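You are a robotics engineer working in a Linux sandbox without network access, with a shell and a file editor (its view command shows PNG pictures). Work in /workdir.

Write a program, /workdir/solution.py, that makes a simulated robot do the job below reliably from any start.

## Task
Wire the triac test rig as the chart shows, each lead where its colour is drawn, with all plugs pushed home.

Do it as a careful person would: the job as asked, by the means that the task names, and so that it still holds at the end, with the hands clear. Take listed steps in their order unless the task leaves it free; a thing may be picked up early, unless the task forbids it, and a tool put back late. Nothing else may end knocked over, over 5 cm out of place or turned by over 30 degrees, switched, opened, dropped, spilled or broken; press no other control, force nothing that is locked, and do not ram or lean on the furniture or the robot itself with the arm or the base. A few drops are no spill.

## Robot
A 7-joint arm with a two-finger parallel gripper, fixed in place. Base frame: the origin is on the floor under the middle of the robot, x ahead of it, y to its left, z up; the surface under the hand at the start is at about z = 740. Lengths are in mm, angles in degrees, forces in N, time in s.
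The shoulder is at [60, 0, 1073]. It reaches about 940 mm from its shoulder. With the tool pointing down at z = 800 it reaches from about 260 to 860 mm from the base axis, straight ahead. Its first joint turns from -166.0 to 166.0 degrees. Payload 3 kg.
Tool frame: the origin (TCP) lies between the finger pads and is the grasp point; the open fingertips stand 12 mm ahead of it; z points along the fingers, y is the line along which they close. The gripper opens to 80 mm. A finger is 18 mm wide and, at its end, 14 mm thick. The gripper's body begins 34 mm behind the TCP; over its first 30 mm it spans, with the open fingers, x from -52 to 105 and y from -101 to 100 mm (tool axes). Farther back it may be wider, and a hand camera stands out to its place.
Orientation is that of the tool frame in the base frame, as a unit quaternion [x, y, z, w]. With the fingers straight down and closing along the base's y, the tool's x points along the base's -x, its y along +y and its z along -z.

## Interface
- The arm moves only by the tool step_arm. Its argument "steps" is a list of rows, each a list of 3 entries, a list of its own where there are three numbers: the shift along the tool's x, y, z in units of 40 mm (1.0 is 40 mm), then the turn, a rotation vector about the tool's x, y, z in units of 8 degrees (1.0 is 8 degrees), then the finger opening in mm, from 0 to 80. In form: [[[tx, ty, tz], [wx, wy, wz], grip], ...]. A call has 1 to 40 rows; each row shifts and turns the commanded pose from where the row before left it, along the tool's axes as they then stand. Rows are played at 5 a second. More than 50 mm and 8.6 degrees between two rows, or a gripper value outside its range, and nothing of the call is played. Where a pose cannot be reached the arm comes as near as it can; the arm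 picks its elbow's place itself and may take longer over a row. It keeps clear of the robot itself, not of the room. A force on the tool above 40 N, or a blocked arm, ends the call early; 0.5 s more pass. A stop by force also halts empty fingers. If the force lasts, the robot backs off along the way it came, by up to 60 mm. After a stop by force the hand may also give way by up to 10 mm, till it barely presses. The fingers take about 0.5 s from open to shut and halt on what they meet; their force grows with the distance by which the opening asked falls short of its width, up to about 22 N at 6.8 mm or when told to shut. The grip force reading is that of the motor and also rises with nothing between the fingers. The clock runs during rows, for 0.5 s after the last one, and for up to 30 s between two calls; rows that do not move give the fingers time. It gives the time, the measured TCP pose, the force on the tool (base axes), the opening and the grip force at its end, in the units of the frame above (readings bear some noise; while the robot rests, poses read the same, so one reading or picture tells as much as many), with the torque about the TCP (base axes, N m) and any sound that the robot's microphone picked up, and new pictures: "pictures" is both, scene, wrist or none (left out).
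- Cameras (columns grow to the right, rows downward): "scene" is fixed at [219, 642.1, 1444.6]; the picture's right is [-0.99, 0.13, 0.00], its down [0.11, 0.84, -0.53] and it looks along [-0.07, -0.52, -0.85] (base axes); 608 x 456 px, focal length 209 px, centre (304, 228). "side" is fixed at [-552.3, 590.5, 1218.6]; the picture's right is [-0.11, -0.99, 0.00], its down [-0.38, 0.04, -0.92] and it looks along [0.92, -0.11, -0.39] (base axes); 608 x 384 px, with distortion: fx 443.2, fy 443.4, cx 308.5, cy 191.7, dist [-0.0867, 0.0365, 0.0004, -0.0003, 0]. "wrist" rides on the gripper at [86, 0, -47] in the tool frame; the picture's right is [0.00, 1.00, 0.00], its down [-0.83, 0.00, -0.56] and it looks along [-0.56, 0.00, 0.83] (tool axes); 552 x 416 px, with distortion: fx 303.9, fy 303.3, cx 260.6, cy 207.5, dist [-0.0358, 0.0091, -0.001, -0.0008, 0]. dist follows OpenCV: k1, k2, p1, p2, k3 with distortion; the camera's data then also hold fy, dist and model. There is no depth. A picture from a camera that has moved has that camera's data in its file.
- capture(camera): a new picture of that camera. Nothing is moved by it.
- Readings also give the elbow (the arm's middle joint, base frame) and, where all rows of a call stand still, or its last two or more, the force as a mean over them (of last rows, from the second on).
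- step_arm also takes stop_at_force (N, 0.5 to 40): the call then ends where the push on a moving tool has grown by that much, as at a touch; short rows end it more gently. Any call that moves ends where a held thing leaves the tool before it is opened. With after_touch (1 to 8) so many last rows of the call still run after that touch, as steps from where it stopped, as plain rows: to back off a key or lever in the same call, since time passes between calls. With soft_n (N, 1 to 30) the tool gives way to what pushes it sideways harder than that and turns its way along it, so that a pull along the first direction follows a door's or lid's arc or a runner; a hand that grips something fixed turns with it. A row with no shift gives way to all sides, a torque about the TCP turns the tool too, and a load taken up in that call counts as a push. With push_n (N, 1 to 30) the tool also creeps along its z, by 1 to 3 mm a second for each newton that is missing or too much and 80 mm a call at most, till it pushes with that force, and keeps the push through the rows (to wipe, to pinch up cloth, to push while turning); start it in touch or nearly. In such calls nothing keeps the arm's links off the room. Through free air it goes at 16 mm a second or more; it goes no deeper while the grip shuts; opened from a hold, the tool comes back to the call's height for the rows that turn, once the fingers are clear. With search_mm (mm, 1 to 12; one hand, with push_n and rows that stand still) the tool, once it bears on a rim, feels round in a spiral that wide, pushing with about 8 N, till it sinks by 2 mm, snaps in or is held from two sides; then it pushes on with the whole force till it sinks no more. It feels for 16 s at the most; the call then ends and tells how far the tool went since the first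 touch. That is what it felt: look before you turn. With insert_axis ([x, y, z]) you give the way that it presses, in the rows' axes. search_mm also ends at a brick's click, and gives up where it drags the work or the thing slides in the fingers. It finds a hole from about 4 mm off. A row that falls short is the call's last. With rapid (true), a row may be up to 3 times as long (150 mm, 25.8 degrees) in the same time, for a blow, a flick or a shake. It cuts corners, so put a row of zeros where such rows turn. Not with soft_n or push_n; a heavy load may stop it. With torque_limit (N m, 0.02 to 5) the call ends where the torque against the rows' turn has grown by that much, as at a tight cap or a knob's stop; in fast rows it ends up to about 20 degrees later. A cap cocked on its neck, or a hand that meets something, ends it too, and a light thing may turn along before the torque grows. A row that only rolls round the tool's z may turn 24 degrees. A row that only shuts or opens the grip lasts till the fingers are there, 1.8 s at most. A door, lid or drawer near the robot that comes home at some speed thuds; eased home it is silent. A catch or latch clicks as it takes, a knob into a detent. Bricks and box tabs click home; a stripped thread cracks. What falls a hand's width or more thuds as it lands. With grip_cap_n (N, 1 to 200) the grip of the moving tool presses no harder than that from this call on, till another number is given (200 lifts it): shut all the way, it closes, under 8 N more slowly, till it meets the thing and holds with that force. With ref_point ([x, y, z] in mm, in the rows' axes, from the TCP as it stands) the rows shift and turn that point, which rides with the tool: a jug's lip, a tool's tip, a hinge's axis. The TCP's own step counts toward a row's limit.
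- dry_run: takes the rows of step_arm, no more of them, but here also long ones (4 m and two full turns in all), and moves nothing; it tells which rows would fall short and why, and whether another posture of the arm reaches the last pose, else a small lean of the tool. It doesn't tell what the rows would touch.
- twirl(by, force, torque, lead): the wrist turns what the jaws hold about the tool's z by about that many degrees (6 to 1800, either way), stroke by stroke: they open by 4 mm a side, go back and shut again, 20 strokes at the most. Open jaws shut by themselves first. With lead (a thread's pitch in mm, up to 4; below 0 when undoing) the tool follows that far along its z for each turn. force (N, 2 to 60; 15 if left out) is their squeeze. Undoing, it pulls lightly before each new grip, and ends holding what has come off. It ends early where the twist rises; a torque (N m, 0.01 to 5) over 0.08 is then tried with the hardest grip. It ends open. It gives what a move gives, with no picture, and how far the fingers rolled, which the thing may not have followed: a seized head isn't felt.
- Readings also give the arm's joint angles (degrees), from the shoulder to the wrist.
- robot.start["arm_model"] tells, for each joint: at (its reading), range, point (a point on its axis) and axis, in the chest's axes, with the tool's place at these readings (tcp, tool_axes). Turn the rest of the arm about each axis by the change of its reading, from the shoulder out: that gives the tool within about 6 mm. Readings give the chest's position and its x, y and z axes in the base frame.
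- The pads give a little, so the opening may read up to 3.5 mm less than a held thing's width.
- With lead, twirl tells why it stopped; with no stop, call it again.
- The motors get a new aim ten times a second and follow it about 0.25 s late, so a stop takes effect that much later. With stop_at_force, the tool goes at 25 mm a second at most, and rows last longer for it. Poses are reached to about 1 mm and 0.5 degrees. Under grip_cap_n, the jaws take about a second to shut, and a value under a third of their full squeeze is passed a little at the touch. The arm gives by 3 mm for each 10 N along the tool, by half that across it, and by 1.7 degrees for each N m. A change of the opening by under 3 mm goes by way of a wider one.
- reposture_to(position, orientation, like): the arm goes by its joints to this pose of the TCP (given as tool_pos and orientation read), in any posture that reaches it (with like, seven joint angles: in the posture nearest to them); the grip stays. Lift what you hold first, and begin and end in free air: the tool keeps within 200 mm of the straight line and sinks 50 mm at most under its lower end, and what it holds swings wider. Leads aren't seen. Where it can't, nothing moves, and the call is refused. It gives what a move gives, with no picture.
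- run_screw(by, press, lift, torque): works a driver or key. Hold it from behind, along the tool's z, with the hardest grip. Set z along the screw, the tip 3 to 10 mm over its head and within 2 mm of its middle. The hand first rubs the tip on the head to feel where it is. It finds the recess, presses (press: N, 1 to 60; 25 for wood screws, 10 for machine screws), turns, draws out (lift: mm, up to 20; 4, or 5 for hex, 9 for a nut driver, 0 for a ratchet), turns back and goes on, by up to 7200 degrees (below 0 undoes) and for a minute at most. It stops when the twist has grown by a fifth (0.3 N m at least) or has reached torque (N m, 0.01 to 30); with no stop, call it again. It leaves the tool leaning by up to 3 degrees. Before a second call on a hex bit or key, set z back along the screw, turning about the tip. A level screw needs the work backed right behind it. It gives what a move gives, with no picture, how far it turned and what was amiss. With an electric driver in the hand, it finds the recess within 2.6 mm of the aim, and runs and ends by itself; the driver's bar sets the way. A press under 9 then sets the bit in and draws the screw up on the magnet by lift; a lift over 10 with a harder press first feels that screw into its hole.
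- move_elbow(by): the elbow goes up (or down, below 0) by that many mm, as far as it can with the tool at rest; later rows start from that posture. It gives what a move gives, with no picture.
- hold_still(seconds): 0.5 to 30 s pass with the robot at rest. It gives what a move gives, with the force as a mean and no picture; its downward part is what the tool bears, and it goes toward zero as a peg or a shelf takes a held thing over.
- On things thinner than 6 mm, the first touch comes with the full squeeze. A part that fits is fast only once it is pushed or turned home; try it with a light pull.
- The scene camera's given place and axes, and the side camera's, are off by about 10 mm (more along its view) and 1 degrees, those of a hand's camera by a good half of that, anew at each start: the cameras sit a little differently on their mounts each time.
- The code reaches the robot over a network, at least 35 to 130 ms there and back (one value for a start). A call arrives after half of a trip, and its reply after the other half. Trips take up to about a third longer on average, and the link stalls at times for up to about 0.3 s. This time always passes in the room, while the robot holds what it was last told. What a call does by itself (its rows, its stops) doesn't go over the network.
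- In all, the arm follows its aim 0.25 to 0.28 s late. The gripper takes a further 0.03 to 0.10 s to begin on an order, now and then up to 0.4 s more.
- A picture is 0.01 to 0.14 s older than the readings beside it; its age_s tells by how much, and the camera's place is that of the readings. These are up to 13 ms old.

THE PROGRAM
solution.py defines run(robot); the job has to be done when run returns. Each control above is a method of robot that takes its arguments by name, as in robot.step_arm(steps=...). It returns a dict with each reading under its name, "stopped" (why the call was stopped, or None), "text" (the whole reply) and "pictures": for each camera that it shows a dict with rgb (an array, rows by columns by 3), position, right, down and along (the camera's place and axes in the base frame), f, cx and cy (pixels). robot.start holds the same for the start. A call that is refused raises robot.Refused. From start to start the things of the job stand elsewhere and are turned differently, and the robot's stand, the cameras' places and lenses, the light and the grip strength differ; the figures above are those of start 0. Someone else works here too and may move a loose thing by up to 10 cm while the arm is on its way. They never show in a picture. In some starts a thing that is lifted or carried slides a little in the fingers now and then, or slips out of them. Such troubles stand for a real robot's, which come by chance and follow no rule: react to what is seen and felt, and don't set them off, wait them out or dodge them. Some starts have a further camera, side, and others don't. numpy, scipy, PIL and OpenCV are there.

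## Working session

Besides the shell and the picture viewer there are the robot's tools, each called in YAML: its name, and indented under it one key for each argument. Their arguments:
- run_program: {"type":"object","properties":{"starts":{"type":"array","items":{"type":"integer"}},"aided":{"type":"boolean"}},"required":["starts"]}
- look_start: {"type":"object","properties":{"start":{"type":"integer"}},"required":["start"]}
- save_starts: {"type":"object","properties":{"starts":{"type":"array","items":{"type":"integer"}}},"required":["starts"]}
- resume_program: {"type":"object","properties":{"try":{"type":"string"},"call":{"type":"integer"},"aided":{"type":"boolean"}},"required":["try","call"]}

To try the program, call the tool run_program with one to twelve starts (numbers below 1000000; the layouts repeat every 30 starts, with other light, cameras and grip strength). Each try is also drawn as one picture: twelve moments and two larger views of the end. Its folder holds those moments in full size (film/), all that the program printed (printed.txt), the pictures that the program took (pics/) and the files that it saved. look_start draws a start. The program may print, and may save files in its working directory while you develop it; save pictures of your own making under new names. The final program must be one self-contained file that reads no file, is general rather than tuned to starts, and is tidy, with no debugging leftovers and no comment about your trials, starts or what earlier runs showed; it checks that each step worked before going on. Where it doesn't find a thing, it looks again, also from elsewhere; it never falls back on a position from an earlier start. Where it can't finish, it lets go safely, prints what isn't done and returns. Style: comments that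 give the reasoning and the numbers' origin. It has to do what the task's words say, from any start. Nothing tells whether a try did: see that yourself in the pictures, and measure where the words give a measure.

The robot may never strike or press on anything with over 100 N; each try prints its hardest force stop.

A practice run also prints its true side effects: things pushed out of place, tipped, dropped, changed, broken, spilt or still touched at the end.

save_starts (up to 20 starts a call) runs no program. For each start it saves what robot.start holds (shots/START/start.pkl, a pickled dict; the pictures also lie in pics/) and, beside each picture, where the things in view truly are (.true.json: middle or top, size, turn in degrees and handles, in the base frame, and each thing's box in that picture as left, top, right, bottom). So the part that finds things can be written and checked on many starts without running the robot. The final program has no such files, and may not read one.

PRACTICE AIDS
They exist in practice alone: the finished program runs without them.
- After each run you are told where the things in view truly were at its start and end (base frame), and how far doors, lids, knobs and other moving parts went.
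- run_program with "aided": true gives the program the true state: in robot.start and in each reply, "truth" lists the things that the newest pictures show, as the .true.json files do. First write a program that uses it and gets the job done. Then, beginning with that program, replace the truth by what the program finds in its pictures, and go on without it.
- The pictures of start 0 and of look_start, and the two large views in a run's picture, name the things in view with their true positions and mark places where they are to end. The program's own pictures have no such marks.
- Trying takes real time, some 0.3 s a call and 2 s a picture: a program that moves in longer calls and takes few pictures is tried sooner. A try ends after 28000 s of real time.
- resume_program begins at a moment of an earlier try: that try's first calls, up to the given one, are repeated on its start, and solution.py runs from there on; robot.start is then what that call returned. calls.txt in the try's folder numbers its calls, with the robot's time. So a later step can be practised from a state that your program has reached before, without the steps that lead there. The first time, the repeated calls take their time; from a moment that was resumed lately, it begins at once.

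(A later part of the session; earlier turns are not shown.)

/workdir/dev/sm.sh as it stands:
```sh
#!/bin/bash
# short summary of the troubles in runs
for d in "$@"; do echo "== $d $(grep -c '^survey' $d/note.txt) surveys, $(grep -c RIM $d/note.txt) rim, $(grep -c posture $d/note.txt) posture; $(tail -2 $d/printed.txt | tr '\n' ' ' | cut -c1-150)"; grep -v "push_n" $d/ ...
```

run_program:
  starts: [380,398,368,303,334,301,304,153,156,157,158,159]

```text
start 380: the program ran to its end; ended at 723 s after 363 calls; force stops 0; side effects: none; picture: runs/034_start380/film.png
truly, at the start (base frame, mm): red lead middle [63.0, 540.0, 743.0]; red plug middle [120.0, 632.0, 746.0], turned -45.0 degrees; red plug middle [154.0, 598.0, 746.0], turned -45.0 degrees; yellow lead middle [230.0, 484.0, 744.0]; yellow plug middle [322.0, 531.0, 746.0], turned -79.0 degrees; yellow plug middle [343.0, 484.0, 746.0], turned -75.0 degrees; blue lead middle [-27.0, 571.0, 743.0]; blue plug middle [14.0, 670.0, 746.0], turned -36.0 degrees; blue plug middle [53.0, 643.0, 746.0], turned -36.0 degrees; black lead middle [280.0, 359.0, 743.0]; black plug middle [353.0, 439.0, 746.0], turned -55.0 degrees; black plug middle [380.0, 399.0, 746.0], turned -55.0 degrees; white lead middle [214.0, 449.0, 745.0]; white plug middle [205.0, 556.0, 746.0], turned -9.0 degrees; white plug middle [262.0, 549.0, 746.0], turned -12.0 degrees; orange lead middle [413.0, 244.0, 743.0]
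truly, at the end (base frame, mm): red lead middle [123.0, 662.0, 757.0]; red plug middle [211.0, 708.0, 774.0], turned -45.0 degrees; red plug middle [165.0, 754.0, 774.0], turned -45.0 degrees; yellow lead middle [152.0, 645.0, 762.0]; yellow plug middle [286.0, 633.0, 774.0], turned 135.0 degrees; yellow plug middle [136.0, 783.0, 774.0], turned -45.0 degrees; blue lead middle [262.0, 513.0, 757.0]; blue plug middle [315.0, 605.0, 774.0], turned -45.0 degrees; blue plug middle [361.0, 558.0, 774.0], turned -45.0 degrees; black lead middle [250.0, 545.0, 758.0]; black plug middle [240.0, 679.0, 774.0], turned -45.0 degrees; black plug middle [390.0, 530.0, 774.0], turned -45.0 degrees; white lead middle [407.0, 376.0, 765.0]; white plug middle [521.0, 398.0, 774.0], turned 135.0 degrees; white plug middle [418.0, 501.0, 774.0], turned -45.0 degrees; orange lead middle [398.0, 376.0, 756.0]
Done: all twelve plugs were seen home in their sockets.
t 723.0

start 398: the program ran to its end; ended at 671 s after 336 calls; force stops 0; side effects: none; picture: runs/034_start398/film.png
truly, at the start (base frame, mm): red lead middle [39.0, 551.0, 743.0]; red plug middle [89.0, 646.0, 746.0], turned -41.0 degrees; red plug middle [126.0, 615.0, 746.0], turned -41.0 degrees; yellow lead middle [183.0, 451.0, 743.0]; yellow plug middle [228.0, 549.0, 746.0], turned -37.0 degrees; yellow plug middle [266.0, 520.0, 746.0], turned -37.0 degrees; blue lead middle [-75.0, 629.0, 743.0]; blue plug middle [3.0, 704.0, 746.0], turned -59.0 degrees; blue plug middle [28.0, 663.0, 746.0], turned -59.0 degrees; black lead middle [250.0, 396.0, 743.0]; black plug middle [318.0, 480.0, 746.0], turned -52.0 degrees; black plug middle [347.0, 442.0, 746.0], turned -52.0 degrees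; white lead middle [98.0, 485.0, 743.0]; white plug middle [144.0, 582.0, 746.0], turned -38.0 degrees; white plug middle [182.0, 553.0, 746.0], turned -38.0 degrees; orange lead middle [323.0, 293.0, 743.0]
truly, at the end (base frame, mm): red lead middle [45.0, 658.0, 756.0]; red plug middle [94.0, 754.0, 774.0], turned -45.0 degrees; red plug middle [141.0, 708.0, 774.0], turned -45.0 degrees; yellow lead middle [83.0, 646.0, 762.0]; yellow plug middle [216.0, 633.0, 774.0], turned 134.0 degrees; yellow plug middle [66.0, 783.0, 774.0], turned -45.0 degrees; blue lead middle [188.0, 518.0, 756.0]; blue plug middle [244.0, 605.0, 774.0], turned -45.0 degrees; blue plug middle [291.0, 558.0, 774.0], turned -45.0 degrees; black lead middle [181.0, 543.0, 757.0]; black plug middle [169.0, 679.0, 774.0], turned -45.0 degrees; black plug middle [319.0, 530.0, 774.0], turned -45.0 degrees; white lead middle [337.0, 376.0, 765.0]; white plug middle [450.0, 398.0, 774.0], turned 134.0 degrees; white plug middle [347.0, 501.0, 774.0], turned -45.0 degrees; orange lead middle [331.0, 380.0, 766.0]
Done: all twelve plugs were seen home in their sockets.
t 670.5

start 368: the program ran to its end; ended at 827 s after 416 calls; force stops 0; side effects: none; picture: runs/034_start368/film.png
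truly, at the start (base frame, mm): red lead middle [39.0, 551.0, 743.0]; red plug middle [89.0, 646.0, 746.0], turned -41.0 degrees; red plug middle [126.0, 615.0, 746.0], turned -41.0 degrees; yellow lead middle [183.0, 451.0, 743.0]; yellow plug middle [228.0, 549.0, 746.0], turned -37.0 degrees; yellow plug middle [266.0, 520.0, 746.0], turned -37.0 degrees; blue lead middle [-75.0, 629.0, 743.0]; blue plug middle [3.0, 704.0, 746.0], turned -59.0 degrees; blue plug middle [28.0, 663.0, 746.0], turned -59.0 degrees; black lead middle [250.0, 396.0, 743.0]; black plug middle [318.0, 480.0, 746.0], turned -52.0 degrees; black plug middle [347.0, 442.0, 746.0], turned -52.0 degrees; white lead middle [98.0, 485.0, 743.0]; white plug middle [144.0, 582.0, 746.0], turned -38.0 degrees; white plug middle [182.0, 553.0, 746.0], turned -38.0 degrees; orange lead middle [323.0, 293.0, 743.0]
truly, at the end (base frame, mm): red lead middle [47.0, 657.0, 756.0]; red plug middle [94.0, 754.0, 774.0], turned -45.0 degrees; red plug middle [141.0, 708.0, 774.0], turned -45.0 degrees; yellow lead middle [82.0, 646.0, 761.0]; yellow plug middle [216.0, 633.0, 774.0], turned 135.0 degrees; yellow plug middle [66.0, 783.0, 774.0], turned -45.0 degrees; blue lead middle [187.0, 520.0, 756.0]; blue plug middle [244.0, 605.0, 774.0], turned -45.0 degrees; blue plug middle [291.0, 558.0, 774.0], turned -45.0 degrees; black lead middle [181.0, 543.0, 757.0]; black plug middle [169.0, 679.0, 774.0], turned -45.0 degrees; black plug middle [319.0, 530.0, 774.0], turned -45.0 degrees; white lead middle [333.0, 377.0, 756.0]; white plug middle [347.0, 501.0, 774.0], turned -45.0 degrees; white plug middle [450.0, 398.0, 774.0], turned -45.0 degrees; orange lead middle [339.0, 380.0, 756.0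]
Done: all twelve plugs were seen home in their sockets.
t 826.7

start 303: the program ran to its end; ended at 744 s after 367 calls; force stops 0; side effects: none; picture: runs/034_start303/film.png
truly, at the start (base frame, mm): red lead middle [117.0, 526.0, 744.0]; red plug middle [148.0, 633.0, 746.0], turned -29.0 degrees; red plug middle [187.0, 604.0, 746.0], turned -30.0 degrees; yellow lead middle [193.0, 390.0, 743.0]; yellow plug middle [266.0, 470.0, 746.0], turned -55.0 degrees; yellow plug middle [293.0, 430.0, 746.0], turned -55.0 degrees; blue lead middle [-106.0, 594.0, 742.0]; blue plug middle [-4.0, 631.0, 746.0], turned -83.0 degrees; blue plug middle [2.0, 584.0, 746.0], turned -83.0 degrees; black lead middle [301.0, 317.0, 743.0]; black plug middle [337.0, 417.0, 746.0], turned -30.0 degrees; black plug middle [379.0, 393.0, 746.0], turned -30.0 degrees; white lead middle [135.0, 451.0, 744.0]; white plug middle [189.0, 545.0, 746.0], turned -42.0 degrees; white plug middle [224.0, 512.0, 746.0], turned -44.0 degrees; orange lead middle [328.0, 195.0, 743.0]
truly, at the end (base frame, mm): red lead middle [83.0, 621.0, 756.0]; red plug middle [129.0, 719.0, 774.0], turned -45.0 degrees; red plug middle [176.0, 672.0, 774.0], turned -45.0 degrees; yellow lead middle [113.0, 615.0, 763.0]; yellow plug middle [251.0, 598.0, 774.0], turned -45.0 degrees; yellow plug middle [101.0, 747.0, 774.0], turned 135.0 degrees; blue lead middle [229.0, 473.0, 759.0]; blue plug middle [279.0, 569.0, 774.0], turned -45.0 degrees; blue plug middle [326.0, 523.0, 774.0], turned -45.0 degrees; black lead middle [222.0, 506.0, 761.0]; black plug middle [354.0, 494.0, 774.0], turned 135.0 degrees; black plug middle [204.0, 644.0, 774.0], turned -45.0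 degrees; white lead middle [367.0, 343.0, 756.0]; white plug middle [383.0, 466.0, 774.0], turned -45.0 degrees; white plug middle [486.0, 363.0, 774.0], turned -45.0 degrees; orange lead middle [374.0, 345.0, 754.0]
Done: all twelve plugs were seen home in their sockets.
t 743.6

start 334: the program ran to its end; ended at 842 s after 439 calls; force stops 0; side effects: none; picture: runs/034_start334/film.png
truly, at the start (base frame, mm): red lead middle [609.0, 270.0, 743.0]; red plug middle [720.0, 260.0, 746.0], turned -120.0 degrees; red plug middle [696.0, 218.0, 746.0], turned -120.0 degrees; yellow lead middle [644.0, 64.0, 743.0]; yellow plug middle [752.0, 54.0, 746.0], turned -106.0 degrees; yellow plug middle [737.0, 9.0, 746.0], turned -108.0 degrees; blue lead middle [559.0, 332.0, 743.0]; blue plug middle [665.0, 351.0, 746.0], turned -93.0 degrees; blue plug middle [663.0, 303.0, 746.0], turned -93.0 degrees; black lead middle [658.0, -96.0, 743.0]; black plug middle [756.0, -52.0, 746.0], turned -79.0 degrees; black plug middle [766.0, -99.0, 746.0], turned -79.0 degrees; white lead middle [654.0, 98.0, 745.0]; white plug middle [743.0, 148.0, 746.0], turned -78.0 degrees; white plug middle [764.0, 116.0, 746.0], turned -71.0 degrees; orange lead middle [563.0, -138.0, 744.0]
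truly, at the end (base frame, mm): red lead middle [700.0, 265.0, 756.0]; red plug middle [800.0, 317.0, 774.0], turned -90.0 degrees; red plug middle [800.0, 251.0, 774.0], turned -90.0 degrees; yellow lead middle [714.0, 254.0, 768.0]; yellow plug middle [800.0, 357.0, 774.0], turned 87.0 degrees; yellow plug middle [800.0, 145.0, 774.0], turned 90.0 degrees; blue lead middle [697.0, 73.0, 758.0]; blue plug middle [800.0, 105.0, 774.0], turned -90.0 degrees; blue plug middle [800.0, 39.0, 774.0], turned -90.0 degrees; black lead middle [712.0, 106.0, 756.0]; black plug middle [800.0, 211.0, 774.0], turned -90.0 degrees; black plug middle [800.0, -1.0, 774.0], turned -90.0 degrees; white lead middle [702.0, -118.0, 756.0]; white plug middle [800.0, -41.0, 774.0], turned -90.0 degrees; white plug middle [800.0, -187.0, 774.0], turned -90.0 degrees; orange lead middle [708.0, -122.0, 755.0]
Done: all twelve plugs were seen home in their sockets.
t 841.6

start 301: the program ran to its end; ended at 838 s after 415 calls; force stops 0; side effects: none; picture: runs/034_start301/film.png
truly, at the start (base frame, mm): red lead middle [425.0, 319.0, 743.0]; red plug middle [528.0, 351.0, 746.0], turned -86.0 degrees; red plug middle [532.0, 303.0, 746.0], turned -86.0 degrees; yellow lead middle [506.0, 148.0, 743.0]; yellow plug middle [612.0, 173.0, 746.0], turned -92.0 degrees; yellow plug middle [611.0, 125.0, 746.0], turned -92.0 degrees; blue lead middle [474.0, 484.0, 743.0]; blue plug middle [573.0, 440.0, 746.0], turned -127.0 degrees; blue plug middle [543.0, 402.0, 746.0], turned -127.0 degrees; black lead middle [510.0, 20.0, 743.0]; black plug middle [613.0, 51.0, 746.0], turned -86.0 degrees; black plug middle [616.0, 3.0, 746.0], turned -86.0 degrees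; white lead middle [406.0, 228.0, 743.0]; white plug middle [514.0, 231.0, 746.0], turned -101.0 degrees; white plug middle [504.0, 184.0, 746.0], turned -101.0 degrees; orange lead middle [536.0, -133.0, 743.0]
truly, at the end (base frame, mm): red lead middle [569.0, 371.0, 753.0]; red plug middle [650.0, 351.0, 774.0], turned -90.0 degrees; red plug middle [650.0, 417.0, 774.0], turned -90.0 degrees; yellow lead middle [562.0, 352.0, 756.0]; yellow plug middle [650.0, 457.0, 774.0], turned -90.0 degrees; yellow plug middle [650.0, 245.0, 774.0], turned -90.0 degrees; blue lead middle [545.0, 168.0, 775.0]; blue plug middle [650.0, 205.0, 774.0], turned -90.0 degrees; blue plug middle [650.0, 139.0, 774.0], turned -90.0 degrees; black lead middle [562.0, 204.0, 756.0]; black plug middle [650.0, 311.0, 774.0], turned -90.0 degrees; black plug middle [650.0, 99.0, 774.0], turned -90.0 degrees; white lead middle [552.0, -14.0, 756.0]; white plug middle [650.0, 59.0, 774.0], turned -90.0 degrees; white plug middle [650.0, -87.0, 774.0], turned -90.0 degrees; orange lead middle [549.0, -7.0, 758.0]
Done: all twelve plugs were seen home in their sockets.
t 838.3

start 304: the program ran to its end; ended at 908 s after 435 calls; force stops 0; side effects: none; picture: runs/034_start304/film.png
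truly, at the start (base frame, mm): red lead middle [609.0, 270.0, 743.0]; red plug middle [720.0, 260.0, 746.0], turned -120.0 degrees; red plug middle [696.0, 218.0, 746.0], turned -120.0 degrees; yellow lead middle [644.0, 64.0, 743.0]; yellow plug middle [752.0, 54.0, 746.0], turned -106.0 degrees; yellow plug middle [737.0, 9.0, 746.0], turned -108.0 degrees; blue lead middle [559.0, 332.0, 743.0]; blue plug middle [665.0, 351.0, 746.0], turned -93.0 degrees; blue plug middle [663.0, 303.0, 746.0], turned -93.0 degrees; black lead middle [658.0, -96.0, 743.0]; black plug middle [756.0, -52.0, 746.0], turned -79.0 degrees; black plug middle [766.0, -99.0, 746.0], turned -79.0 degrees; white lead middle [654.0, 98.0, 745.0]; white plug middle [743.0, 148.0, 746.0], turned -78.0 degrees; white plug middle [764.0, 116.0, 746.0], turned -71.0 degrees; orange lead middle [563.0, -138.0, 744.0]
truly, at the end (base frame, mm): red lead middle [699.0, 270.0, 755.0]; red plug middle [800.0, 317.0, 774.0], turned -90.0 degrees; red plug middle [800.0, 251.0, 774.0], turned -90.0 degrees; yellow lead middle [713.0, 255.0, 759.0]; yellow plug middle [800.0, 357.0, 774.0], turned -90.0 degrees; yellow plug middle [800.0, 145.0, 774.0], turned -90.0 degrees; blue lead middle [699.0, 67.0, 758.0]; blue plug middle [800.0, 105.0, 774.0], turned -90.0 degrees; blue plug middle [800.0, 39.0, 774.0], turned -90.0 degrees; black lead middle [712.0, 105.0, 757.0]; black plug middle [800.0, 211.0, 774.0], turned -90.0 degrees; black plug middle [800.0, -1.0, 774.0], turned -90.0 degrees; white lead middle [702.0, -118.0, 764.0]; white plug middle [800.0, -187.0, 774.0], turned 90.0 degrees; white plug middle [800.0, -41.0, 774.0], turned -90.0 degrees; orange lead middle [701.0, -113.0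, 767.0]
Done: all twelve plugs were seen home in their sockets.
t 908.1

start 153: the program ran to its end; ended at 793 s after 362 calls; force stops 0; side effects: none; picture: runs/034_start153/film.png
truly, at the start (base frame, mm): red lead middle [117.0, 526.0, 744.0]; red plug middle [148.0, 633.0, 746.0], turned -29.0 degrees; red plug middle [187.0, 604.0, 746.0], turned -30.0 degrees; yellow lead middle [193.0, 390.0, 743.0]; yellow plug middle [266.0, 470.0, 746.0], turned -55.0 degrees; yellow plug middle [293.0, 430.0, 746.0], turned -55.0 degrees; blue lead middle [-106.0, 594.0, 742.0]; blue plug middle [-4.0, 631.0, 746.0], turned -83.0 degrees; blue plug middle [2.0, 584.0, 746.0], turned -83.0 degrees; black lead middle [301.0, 317.0, 743.0]; black plug middle [337.0, 417.0, 746.0], turned -30.0 degrees; black plug middle [379.0, 393.0, 746.0], turned -30.0 degrees; white lead middle [135.0, 451.0, 744.0]; white plug middle [189.0, 545.0, 746.0], turned -42.0 degrees; white plug middle [224.0, 512.0, 746.0], turned -44.0 degrees; orange lead middle [328.0, 195.0, 743.0]
truly, at the end (base frame, mm): red lead middle [82.0, 622.0, 754.0]; red plug middle [129.0, 719.0, 774.0], turned -45.0 degrees; red plug middle [176.0, 672.0, 774.0], turned -45.0 degrees; yellow lead middle [114.0, 610.0, 758.0]; yellow plug middle [101.0, 747.0, 774.0], turned -45.0 degrees; yellow plug middle [251.0, 598.0, 774.0], turned -45.0 degrees; blue lead middle [229.0, 473.0, 759.0]; blue plug middle [279.0, 569.0, 774.0], turned -45.0 degrees; blue plug middle [326.0, 523.0, 774.0], turned -45.0 degrees; black lead middle [222.0, 506.0, 761.0]; black plug middle [354.0, 494.0, 774.0], turned 135.0 degrees; black plug middle [204.0, 644.0, 774.0], turned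 -45.0 degrees; white lead middle [367.0, 343.0, 756.0]; white plug middle [383.0, 466.0, 774.0], turned -45.0 degrees; white plug middle [486.0, 363.0, 774.0], turned -45.0 degrees; orange lead middle [374.0, 345.0, 754.0]
Done: all twelve plugs were seen home in their sockets.
t 792.9

start 156: the program ran to its end; ended at 721 s after 364 calls; force stops 0; side effects: none; picture: runs/034_start156/film.png
truly, at the start (base frame, mm): red lead middle [305.0, 202.0, 741.0]; red plug middle [409.0, 232.0, 746.0], turned -86.0 degrees; red plug middle [412.0, 185.0, 746.0], turned -86.0 degrees; yellow lead middle [404.0, 131.0, 743.0]; yellow plug middle [521.0, 146.0, 746.0], turned -87.0 degrees; yellow plug middle [493.0, 92.0, 746.0], turned -94.0 degrees; blue lead middle [400.0, 383.0, 743.0]; blue plug middle [487.0, 445.0, 746.0], turned -67.0 degrees; blue plug middle [506.0, 401.0, 746.0], turned -67.0 degrees; black lead middle [428.0, 51.0, 743.0]; black plug middle [534.0, 55.0, 746.0], turned -97.0 degrees; black plug middle [528.0, 8.0, 746.0], turned -103.0 degrees; white lead middle [446.0, 227.0, 743.0]; white plug middle [538.0, 273.0, 746.0], turned -68.0 degrees; white plug middle [556.0, 229.0, 746.0], turned -68.0 degrees; orange lead middle [419.0, -136.0, 743.0]
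truly, at the end (base frame, mm): red lead middle [498.0, 388.0, 756.0]; red plug middle [600.0, 417.0, 774.0], turned -90.0 degrees; red plug middle [600.0, 351.0, 774.0], turned -90.0 degrees; yellow lead middle [513.0, 349.0, 765.0]; yellow plug middle [600.0, 245.0, 774.0], turned 91.0 degrees; yellow plug middle [600.0, 457.0, 774.0], turned -90.0 degrees; blue lead middle [497.0, 169.0, 756.0]; blue plug middle [600.0, 205.0, 774.0], turned -90.0 degrees; blue plug middle [600.0, 139.0, 774.0], turned -90.0 degrees; black lead middle [512.0, 206.0, 757.0]; black plug middle [600.0, 311.0, 774.0], turned -90.0 degrees; black plug middle [600.0, 99.0, 774.0], turned -90.0 degrees; white lead middle [505.0, -24.0, 760.0]; white plug middle [600.0, -87.0, 774.0], turned 90.0 degrees; white plug middle [600.0, 59.0, 774.0], turned -90.0 degrees; orange lead middle [497.0, -12.0, 756.0]
Done: all twelve plugs were seen home in their sockets.
t 721.2

start 157: the program ran to its end; ended at 865 s after 440 calls; force stops 1, the hardest at 40 N; side effects: none; picture: runs/034_start157/film.png
truly, at the start (base frame, mm): red lead middle [274.0, 466.0, 744.0]; red plug middle [294.0, 573.0, 746.0], turned -24.0 degrees; red plug middle [338.0, 552.0, 746.0], turned -23.0 degrees; yellow lead middle [377.0, 395.0, 743.0]; yellow plug middle [443.0, 482.0, 746.0], turned -52.0 degrees; yellow plug middle [473.0, 445.0, 746.0], turned -52.0 degrees; blue lead middle [104.0, 518.0, 743.0]; blue plug middle [172.0, 602.0, 746.0], turned -52.0 degrees; blue plug middle [201.0, 565.0, 746.0], turned -52.0 degrees; black lead middle [424.0, 307.0, 743.0]; black plug middle [511.0, 372.0, 746.0], turned -66.0 degrees; black plug middle [530.0, 328.0, 746.0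], turned -66.0 degrees; white lead middle [257.0, 410.0, 743.0]; white plug middle [342.0, 475.0, 746.0], turned -64.0 degrees; white plug middle [363.0, 431.0, 746.0], turned -64.0 degrees; orange lead middle [480.0, 174.0, 743.0]
truly, at the end (base frame, mm): red lead middle [262.0, 584.0, 755.0]; red plug middle [306.0, 684.0, 774.0], turned -45.0 degrees; red plug middle [353.0, 637.0, 774.0], turned -45.0 degrees; yellow lead middle [294.0, 577.0, 763.0]; yellow plug middle [428.0, 562.0, 774.0], turned 136.0 degrees; yellow plug middle [278.0, 712.0, 774.0], turned -45.0 degrees; blue lead middle [405.0, 440.0, 757.0]; blue plug middle [456.0, 534.0, 774.0], turned -45.0 degrees; blue plug middle [503.0, 487.0, 774.0], turned -45.0 degrees; black lead middle [397.0, 469.0, 761.0]; black plug middle [381.0, 609.0, 774.0], turned -45.0 degrees; black plug middle [531.0, 459.0, 774.0], turned -45.0 degrees; white lead middle [550.0, 305.0, 762.0]; white plug middle [663.0, 327.0, 774.0], turned 135.0 degrees; white plug middle [559.0, 431.0, 774.0], turned -45.0 degrees; orange lead middle [545.0, 308.0, 765.0]
Done: all twelve plugs were seen home in their sockets.
t 865.2

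start 158: the program ran to its end; ended at 743 s after 360 calls; force stops 0; side effects: none; picture: runs/034_start158/film.png
truly, at the start (base frame, mm): red lead middle [39.0, 551.0, 743.0]; red plug middle [89.0, 646.0, 746.0], turned -41.0 degrees; red plug middle [126.0, 615.0, 746.0], turned -41.0 degrees; yellow lead middle [183.0, 451.0, 743.0]; yellow plug middle [228.0, 549.0, 746.0], turned -37.0 degrees; yellow plug middle [266.0, 520.0, 746.0], turned -37.0 degrees; blue lead middle [-75.0, 629.0, 743.0]; blue plug middle [3.0, 704.0, 746.0], turned -59.0 degrees; blue plug middle [28.0, 663.0, 746.0], turned -59.0 degrees; black lead middle [250.0, 396.0, 743.0]; black plug middle [318.0, 480.0, 746.0], turned -52.0 degrees; black plug middle [347.0, 442.0, 746.0], turned -52.0 degrees; white lead middle [98.0, 485.0, 743.0]; white plug middle [144.0, 582.0, 746.0], turned -38.0 degrees; white plug middle [182.0, 553.0, 746.0], turned -38.0 degrees; orange lead middle [323.0, 293.0, 743.0]
truly, at the end (base frame, mm): red lead middle [47.0, 656.0, 756.0]; red plug middle [94.0, 754.0, 774.0], turned -45.0 degrees; red plug middle [141.0, 708.0, 774.0], turned -45.0 degrees; yellow lead middle [82.0, 646.0, 761.0]; yellow plug middle [216.0, 633.0, 774.0], turned 135.0 degrees; yellow plug middle [66.0, 783.0, 774.0], turned -45.0 degrees; blue lead middle [187.0, 519.0, 755.0]; blue plug middle [244.0, 605.0, 774.0], turned -45.0 degrees; blue plug middle [291.0, 558.0, 774.0], turned -45.0 degrees; black lead middle [181.0, 543.0, 756.0]; black plug middle [169.0, 679.0, 774.0], turned -45.0 degrees; black plug middle [319.0, 530.0, 774.0], turned -45.0 degrees; white lead middle [336.0, 376.0, 765.0]; white plug middle [450.0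, 398.0, 774.0], turned 136.0 degrees; white plug middle [347.0, 501.0, 774.0], turned -45.0 degrees; orange lead middle [331.0, 381.0, 766.0]
Done: all twelve plugs were seen home in their sockets.
t 742.4

start 159: the program ran to its end; ended at 841 s after 409 calls; force stops 0; side effects: none; picture: runs/034_start159/film.png
truly, at the start (base frame, mm): red lead middle [160.0, 594.0, 743.0]; red plug middle [220.0, 683.0, 746.0], turned -47.0 degrees; red plug middle [253.0, 648.0, 746.0], turned -47.0 degrees; yellow lead middle [293.0, 406.0, 743.0]; yellow plug middle [340.0, 504.0, 746.0], turned -38.0 degrees; yellow plug middle [377.0, 474.0, 746.0], turned -38.0 degrees; blue lead middle [112.0, 668.0, 743.0]; blue plug middle [172.0, 758.0, 746.0], turned -47.0 degrees; blue plug middle [204.0, 723.0, 746.0], turned -47.0 degrees; black lead middle [406.0, 337.0, 743.0]; black plug middle [428.0, 442.0, 746.0], turned -25.0 degrees; black plug middle [472.0, 422.0, 746.0], turned -25.0 degrees; white lead middle [231.0, 533.0, 743.0]; white plug middle [294.0, 621.0, 746.0], turned -49.0 degrees; white plug middle [326.0, 585.0, 746.0], turned -49.0 degrees; orange lead middle [545.0, 293.0, 743.0]
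truly, at the end (base frame, mm): red lead middle [200.0, 659.0, 755.0]; red plug middle [282.0, 708.0, 774.0], turned -45.0 degrees; red plug middle [235.0, 755.0, 774.0], turned -45.0 degrees; yellow lead middle [221.0, 652.0, 758.0]; yellow plug middle [207.0, 783.0, 774.0], turned -45.0 degrees; yellow plug middle [357.0, 633.0, 774.0], turned -44.0 degrees; blue lead middle [332.0, 515.0, 755.0]; blue plug middle [385.0, 605.0, 774.0], turned -45.0 degrees; blue plug middle [432.0, 558.0, 774.0], turned -45.0 degrees; black lead middle [324.0, 540.0, 760.0]; black plug middle [310.0, 680.0, 774.0], turned -45.0 degrees; black plug middle [460.0, 530.0, 774.0], turned -45.0 degrees; white lead middle [470.0, 380.0, 756.0]; white plug middle [489.0, 501.0, 774.0], turned -45.0 degrees; white plug middle [592.0, 398.0, 774.0], turned -45.0 degrees; orange lead middle [462.0, 389.0, 769.0]
Done: all twelve plugs were seen home in their sockets.
t 841.3
```

```bash
cd /workdir; W=125 bash dev/sm.sh runs/034_* | grep -v 'grasp None\|put down \[\|MOVE$'; grep -B2 -A3 '40 N' runs/034_start157/moves.txt | sed 's/ q\[[^]]*\]//' | cut -c1-150
```

```text
== runs/034_start153 7 surveys, 3 rim, 8 posture; Done: all twelve plugs were seen home in their sockets. t 792.9 
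== runs/034_start156 7 surveys, 0 rim, 3 posture; Done: all twelve plugs were seen home in their sockets. t 721.2 
== runs/034_start157 9 surveys, 1 rim, 3 posture; Done: all twelve plugs were seen home in their sockets. t 865.2 
25: t=156.1 [ -65.7 -134. 13.8] F[ 0.3 -0.4 -0.1] op 11.4 [] stopped in row 1: the force on the tool passed its limit at 40 N
116:REFIT white
119: t=666.1 [270.6 -55.1 41.9] F[0.6 0.3 0. ] op 11.4 [] None ['heard: pop']
146: SECOND PUSH [ 0. -7. -1.6]
== runs/034_start158 7 surveys, 0 rim, 2 posture; Done: all twelve plugs were seen home in their sockets. t 742.4 
97: SECOND PUSH [-0.1 -6.7 0.5]
== runs/034_start159 8 surveys, 0 rim, 1 posture; Done: all twelve plugs were seen home in their sockets. t 841.3 
64:DRAW OUT yellow
112:DRAW OUT orange
== runs/034_start301 8 surveys, 1 rim, 3 posture; Done: all twelve plugs were seen home in their sockets. t 838.3 
107:DRAW OUT orange
133: SECOND PUSH [ 0.7 -7.3 -1.4]
== runs/034_start303 7 surveys, 1 rim, 3 posture; Done: all twelve plugs were seen home in their sockets. t 743.6 
96: SECOND PUSH [ 0.3 -6.8 0.1]
106: SECOND PUSH [-0.1 -4.6 0.4]
== runs/034_start304 9 surveys, 0 rim, 0 posture; Done: all twelve plugs were seen home in their sockets. t 908.1 
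76:REFIT yellow
78: t=476.7 [-272.7 -56. 41.3] F[ 0.1 -0.2 -0.7] op 11.3 [] None ['heard: pop']
123:DRAW OUT blue
== runs/034_start334 8 surveys, 1 rim, 4 posture; Done: all twelve plugs were seen home in their sockets. t 841.6 
66:DRAW OUT yellow
77: [pic 22 badfit]
126:DRAW OUT yellow
== runs/034_start368 8 surveys, 2 rim, 2 posture; Done: all twelve plugs were seen home in their sockets. t 826.7 
104:REFIT white
106: t=619.9 [273.1 -54.8 41.6] F[ 0.1 -0.1 0.4] op 11.1 [] None ['heard: pop']
== runs/034_start380 7 surveys, 0 rim, 6 posture; Done: all twelve plugs were seen home in their sockets. t 723.0 
== runs/034_start398 6 surveys, 0 rim, 2 posture; Done: all twelve plugs were seen home in their sockets. t 670.5 
      t=153.1 [ -67.1 -134.9   18.8] F[ 0.1 -0.1  0.3] op 22.0 ['stop_at_force'] None []
      t=155.3 [ -65.9 -134.    13.8] F[ 0.2 -0.2 -0.1] op 22.0 ['stop_at_force'] None []
      t=156.1 [ -65.7 -134.    13.8] F[ 0.3 -0.4 -0.1] op 11.4 [] stopped in row 1: the force on the tool passed its limit at 40 N (the readings are f
      t=165.8 [-165.1  -53.3   41. ] F[-0.6  0.3 -0.4] op 11.4 ['stop_at_force'] None []
      t=167.6 [-165.6  -44.1   41.9] F[-0.8 -0.1 -0.5] op 11.4 ['stop_at_force'] None []
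      t=168.7 [-166.5  -38.1   42.6] F[-0.5 -0.1 -0.3] op 11.4 ['stop_at_force'] None []
```

```bash
cd /workdir; cat > dev/ends.py <<'EOF'
"""usage: ends.py RUN_DIRS -> /tmp/m.png: the last wrist pictures of each run, side by side (works for final builds too)"""
import sys,glob,cv2,numpy as np
rows=[]
for d in sys.argv[1:]:
    ims=[cv2.imread(f)[::-1,::-1] for f in sorted(glob.glob(d+'/pics/*_wrist.png'),key=lambda f:int(f.split('/')[-1].split('_')[0]))[-4:]]
    rows.append((d.split('start')[1],ims))
out=[]
for n,ims in rows:
    row=np.hstack([np.clip(i[140:300,70:490]*1.4,0,255).astype(np.uint8) for i in ims]).copy()
    cv2.putText(row,n,(4,150),0,0.7,(255,0,255),2); out.append(row)
cv2.imwrite('/tmp/m.png',np.vstack(out))
EOF
python dev/ends.py $(ls -d runs/034_* | head -6)
```

```text
(no output)
```

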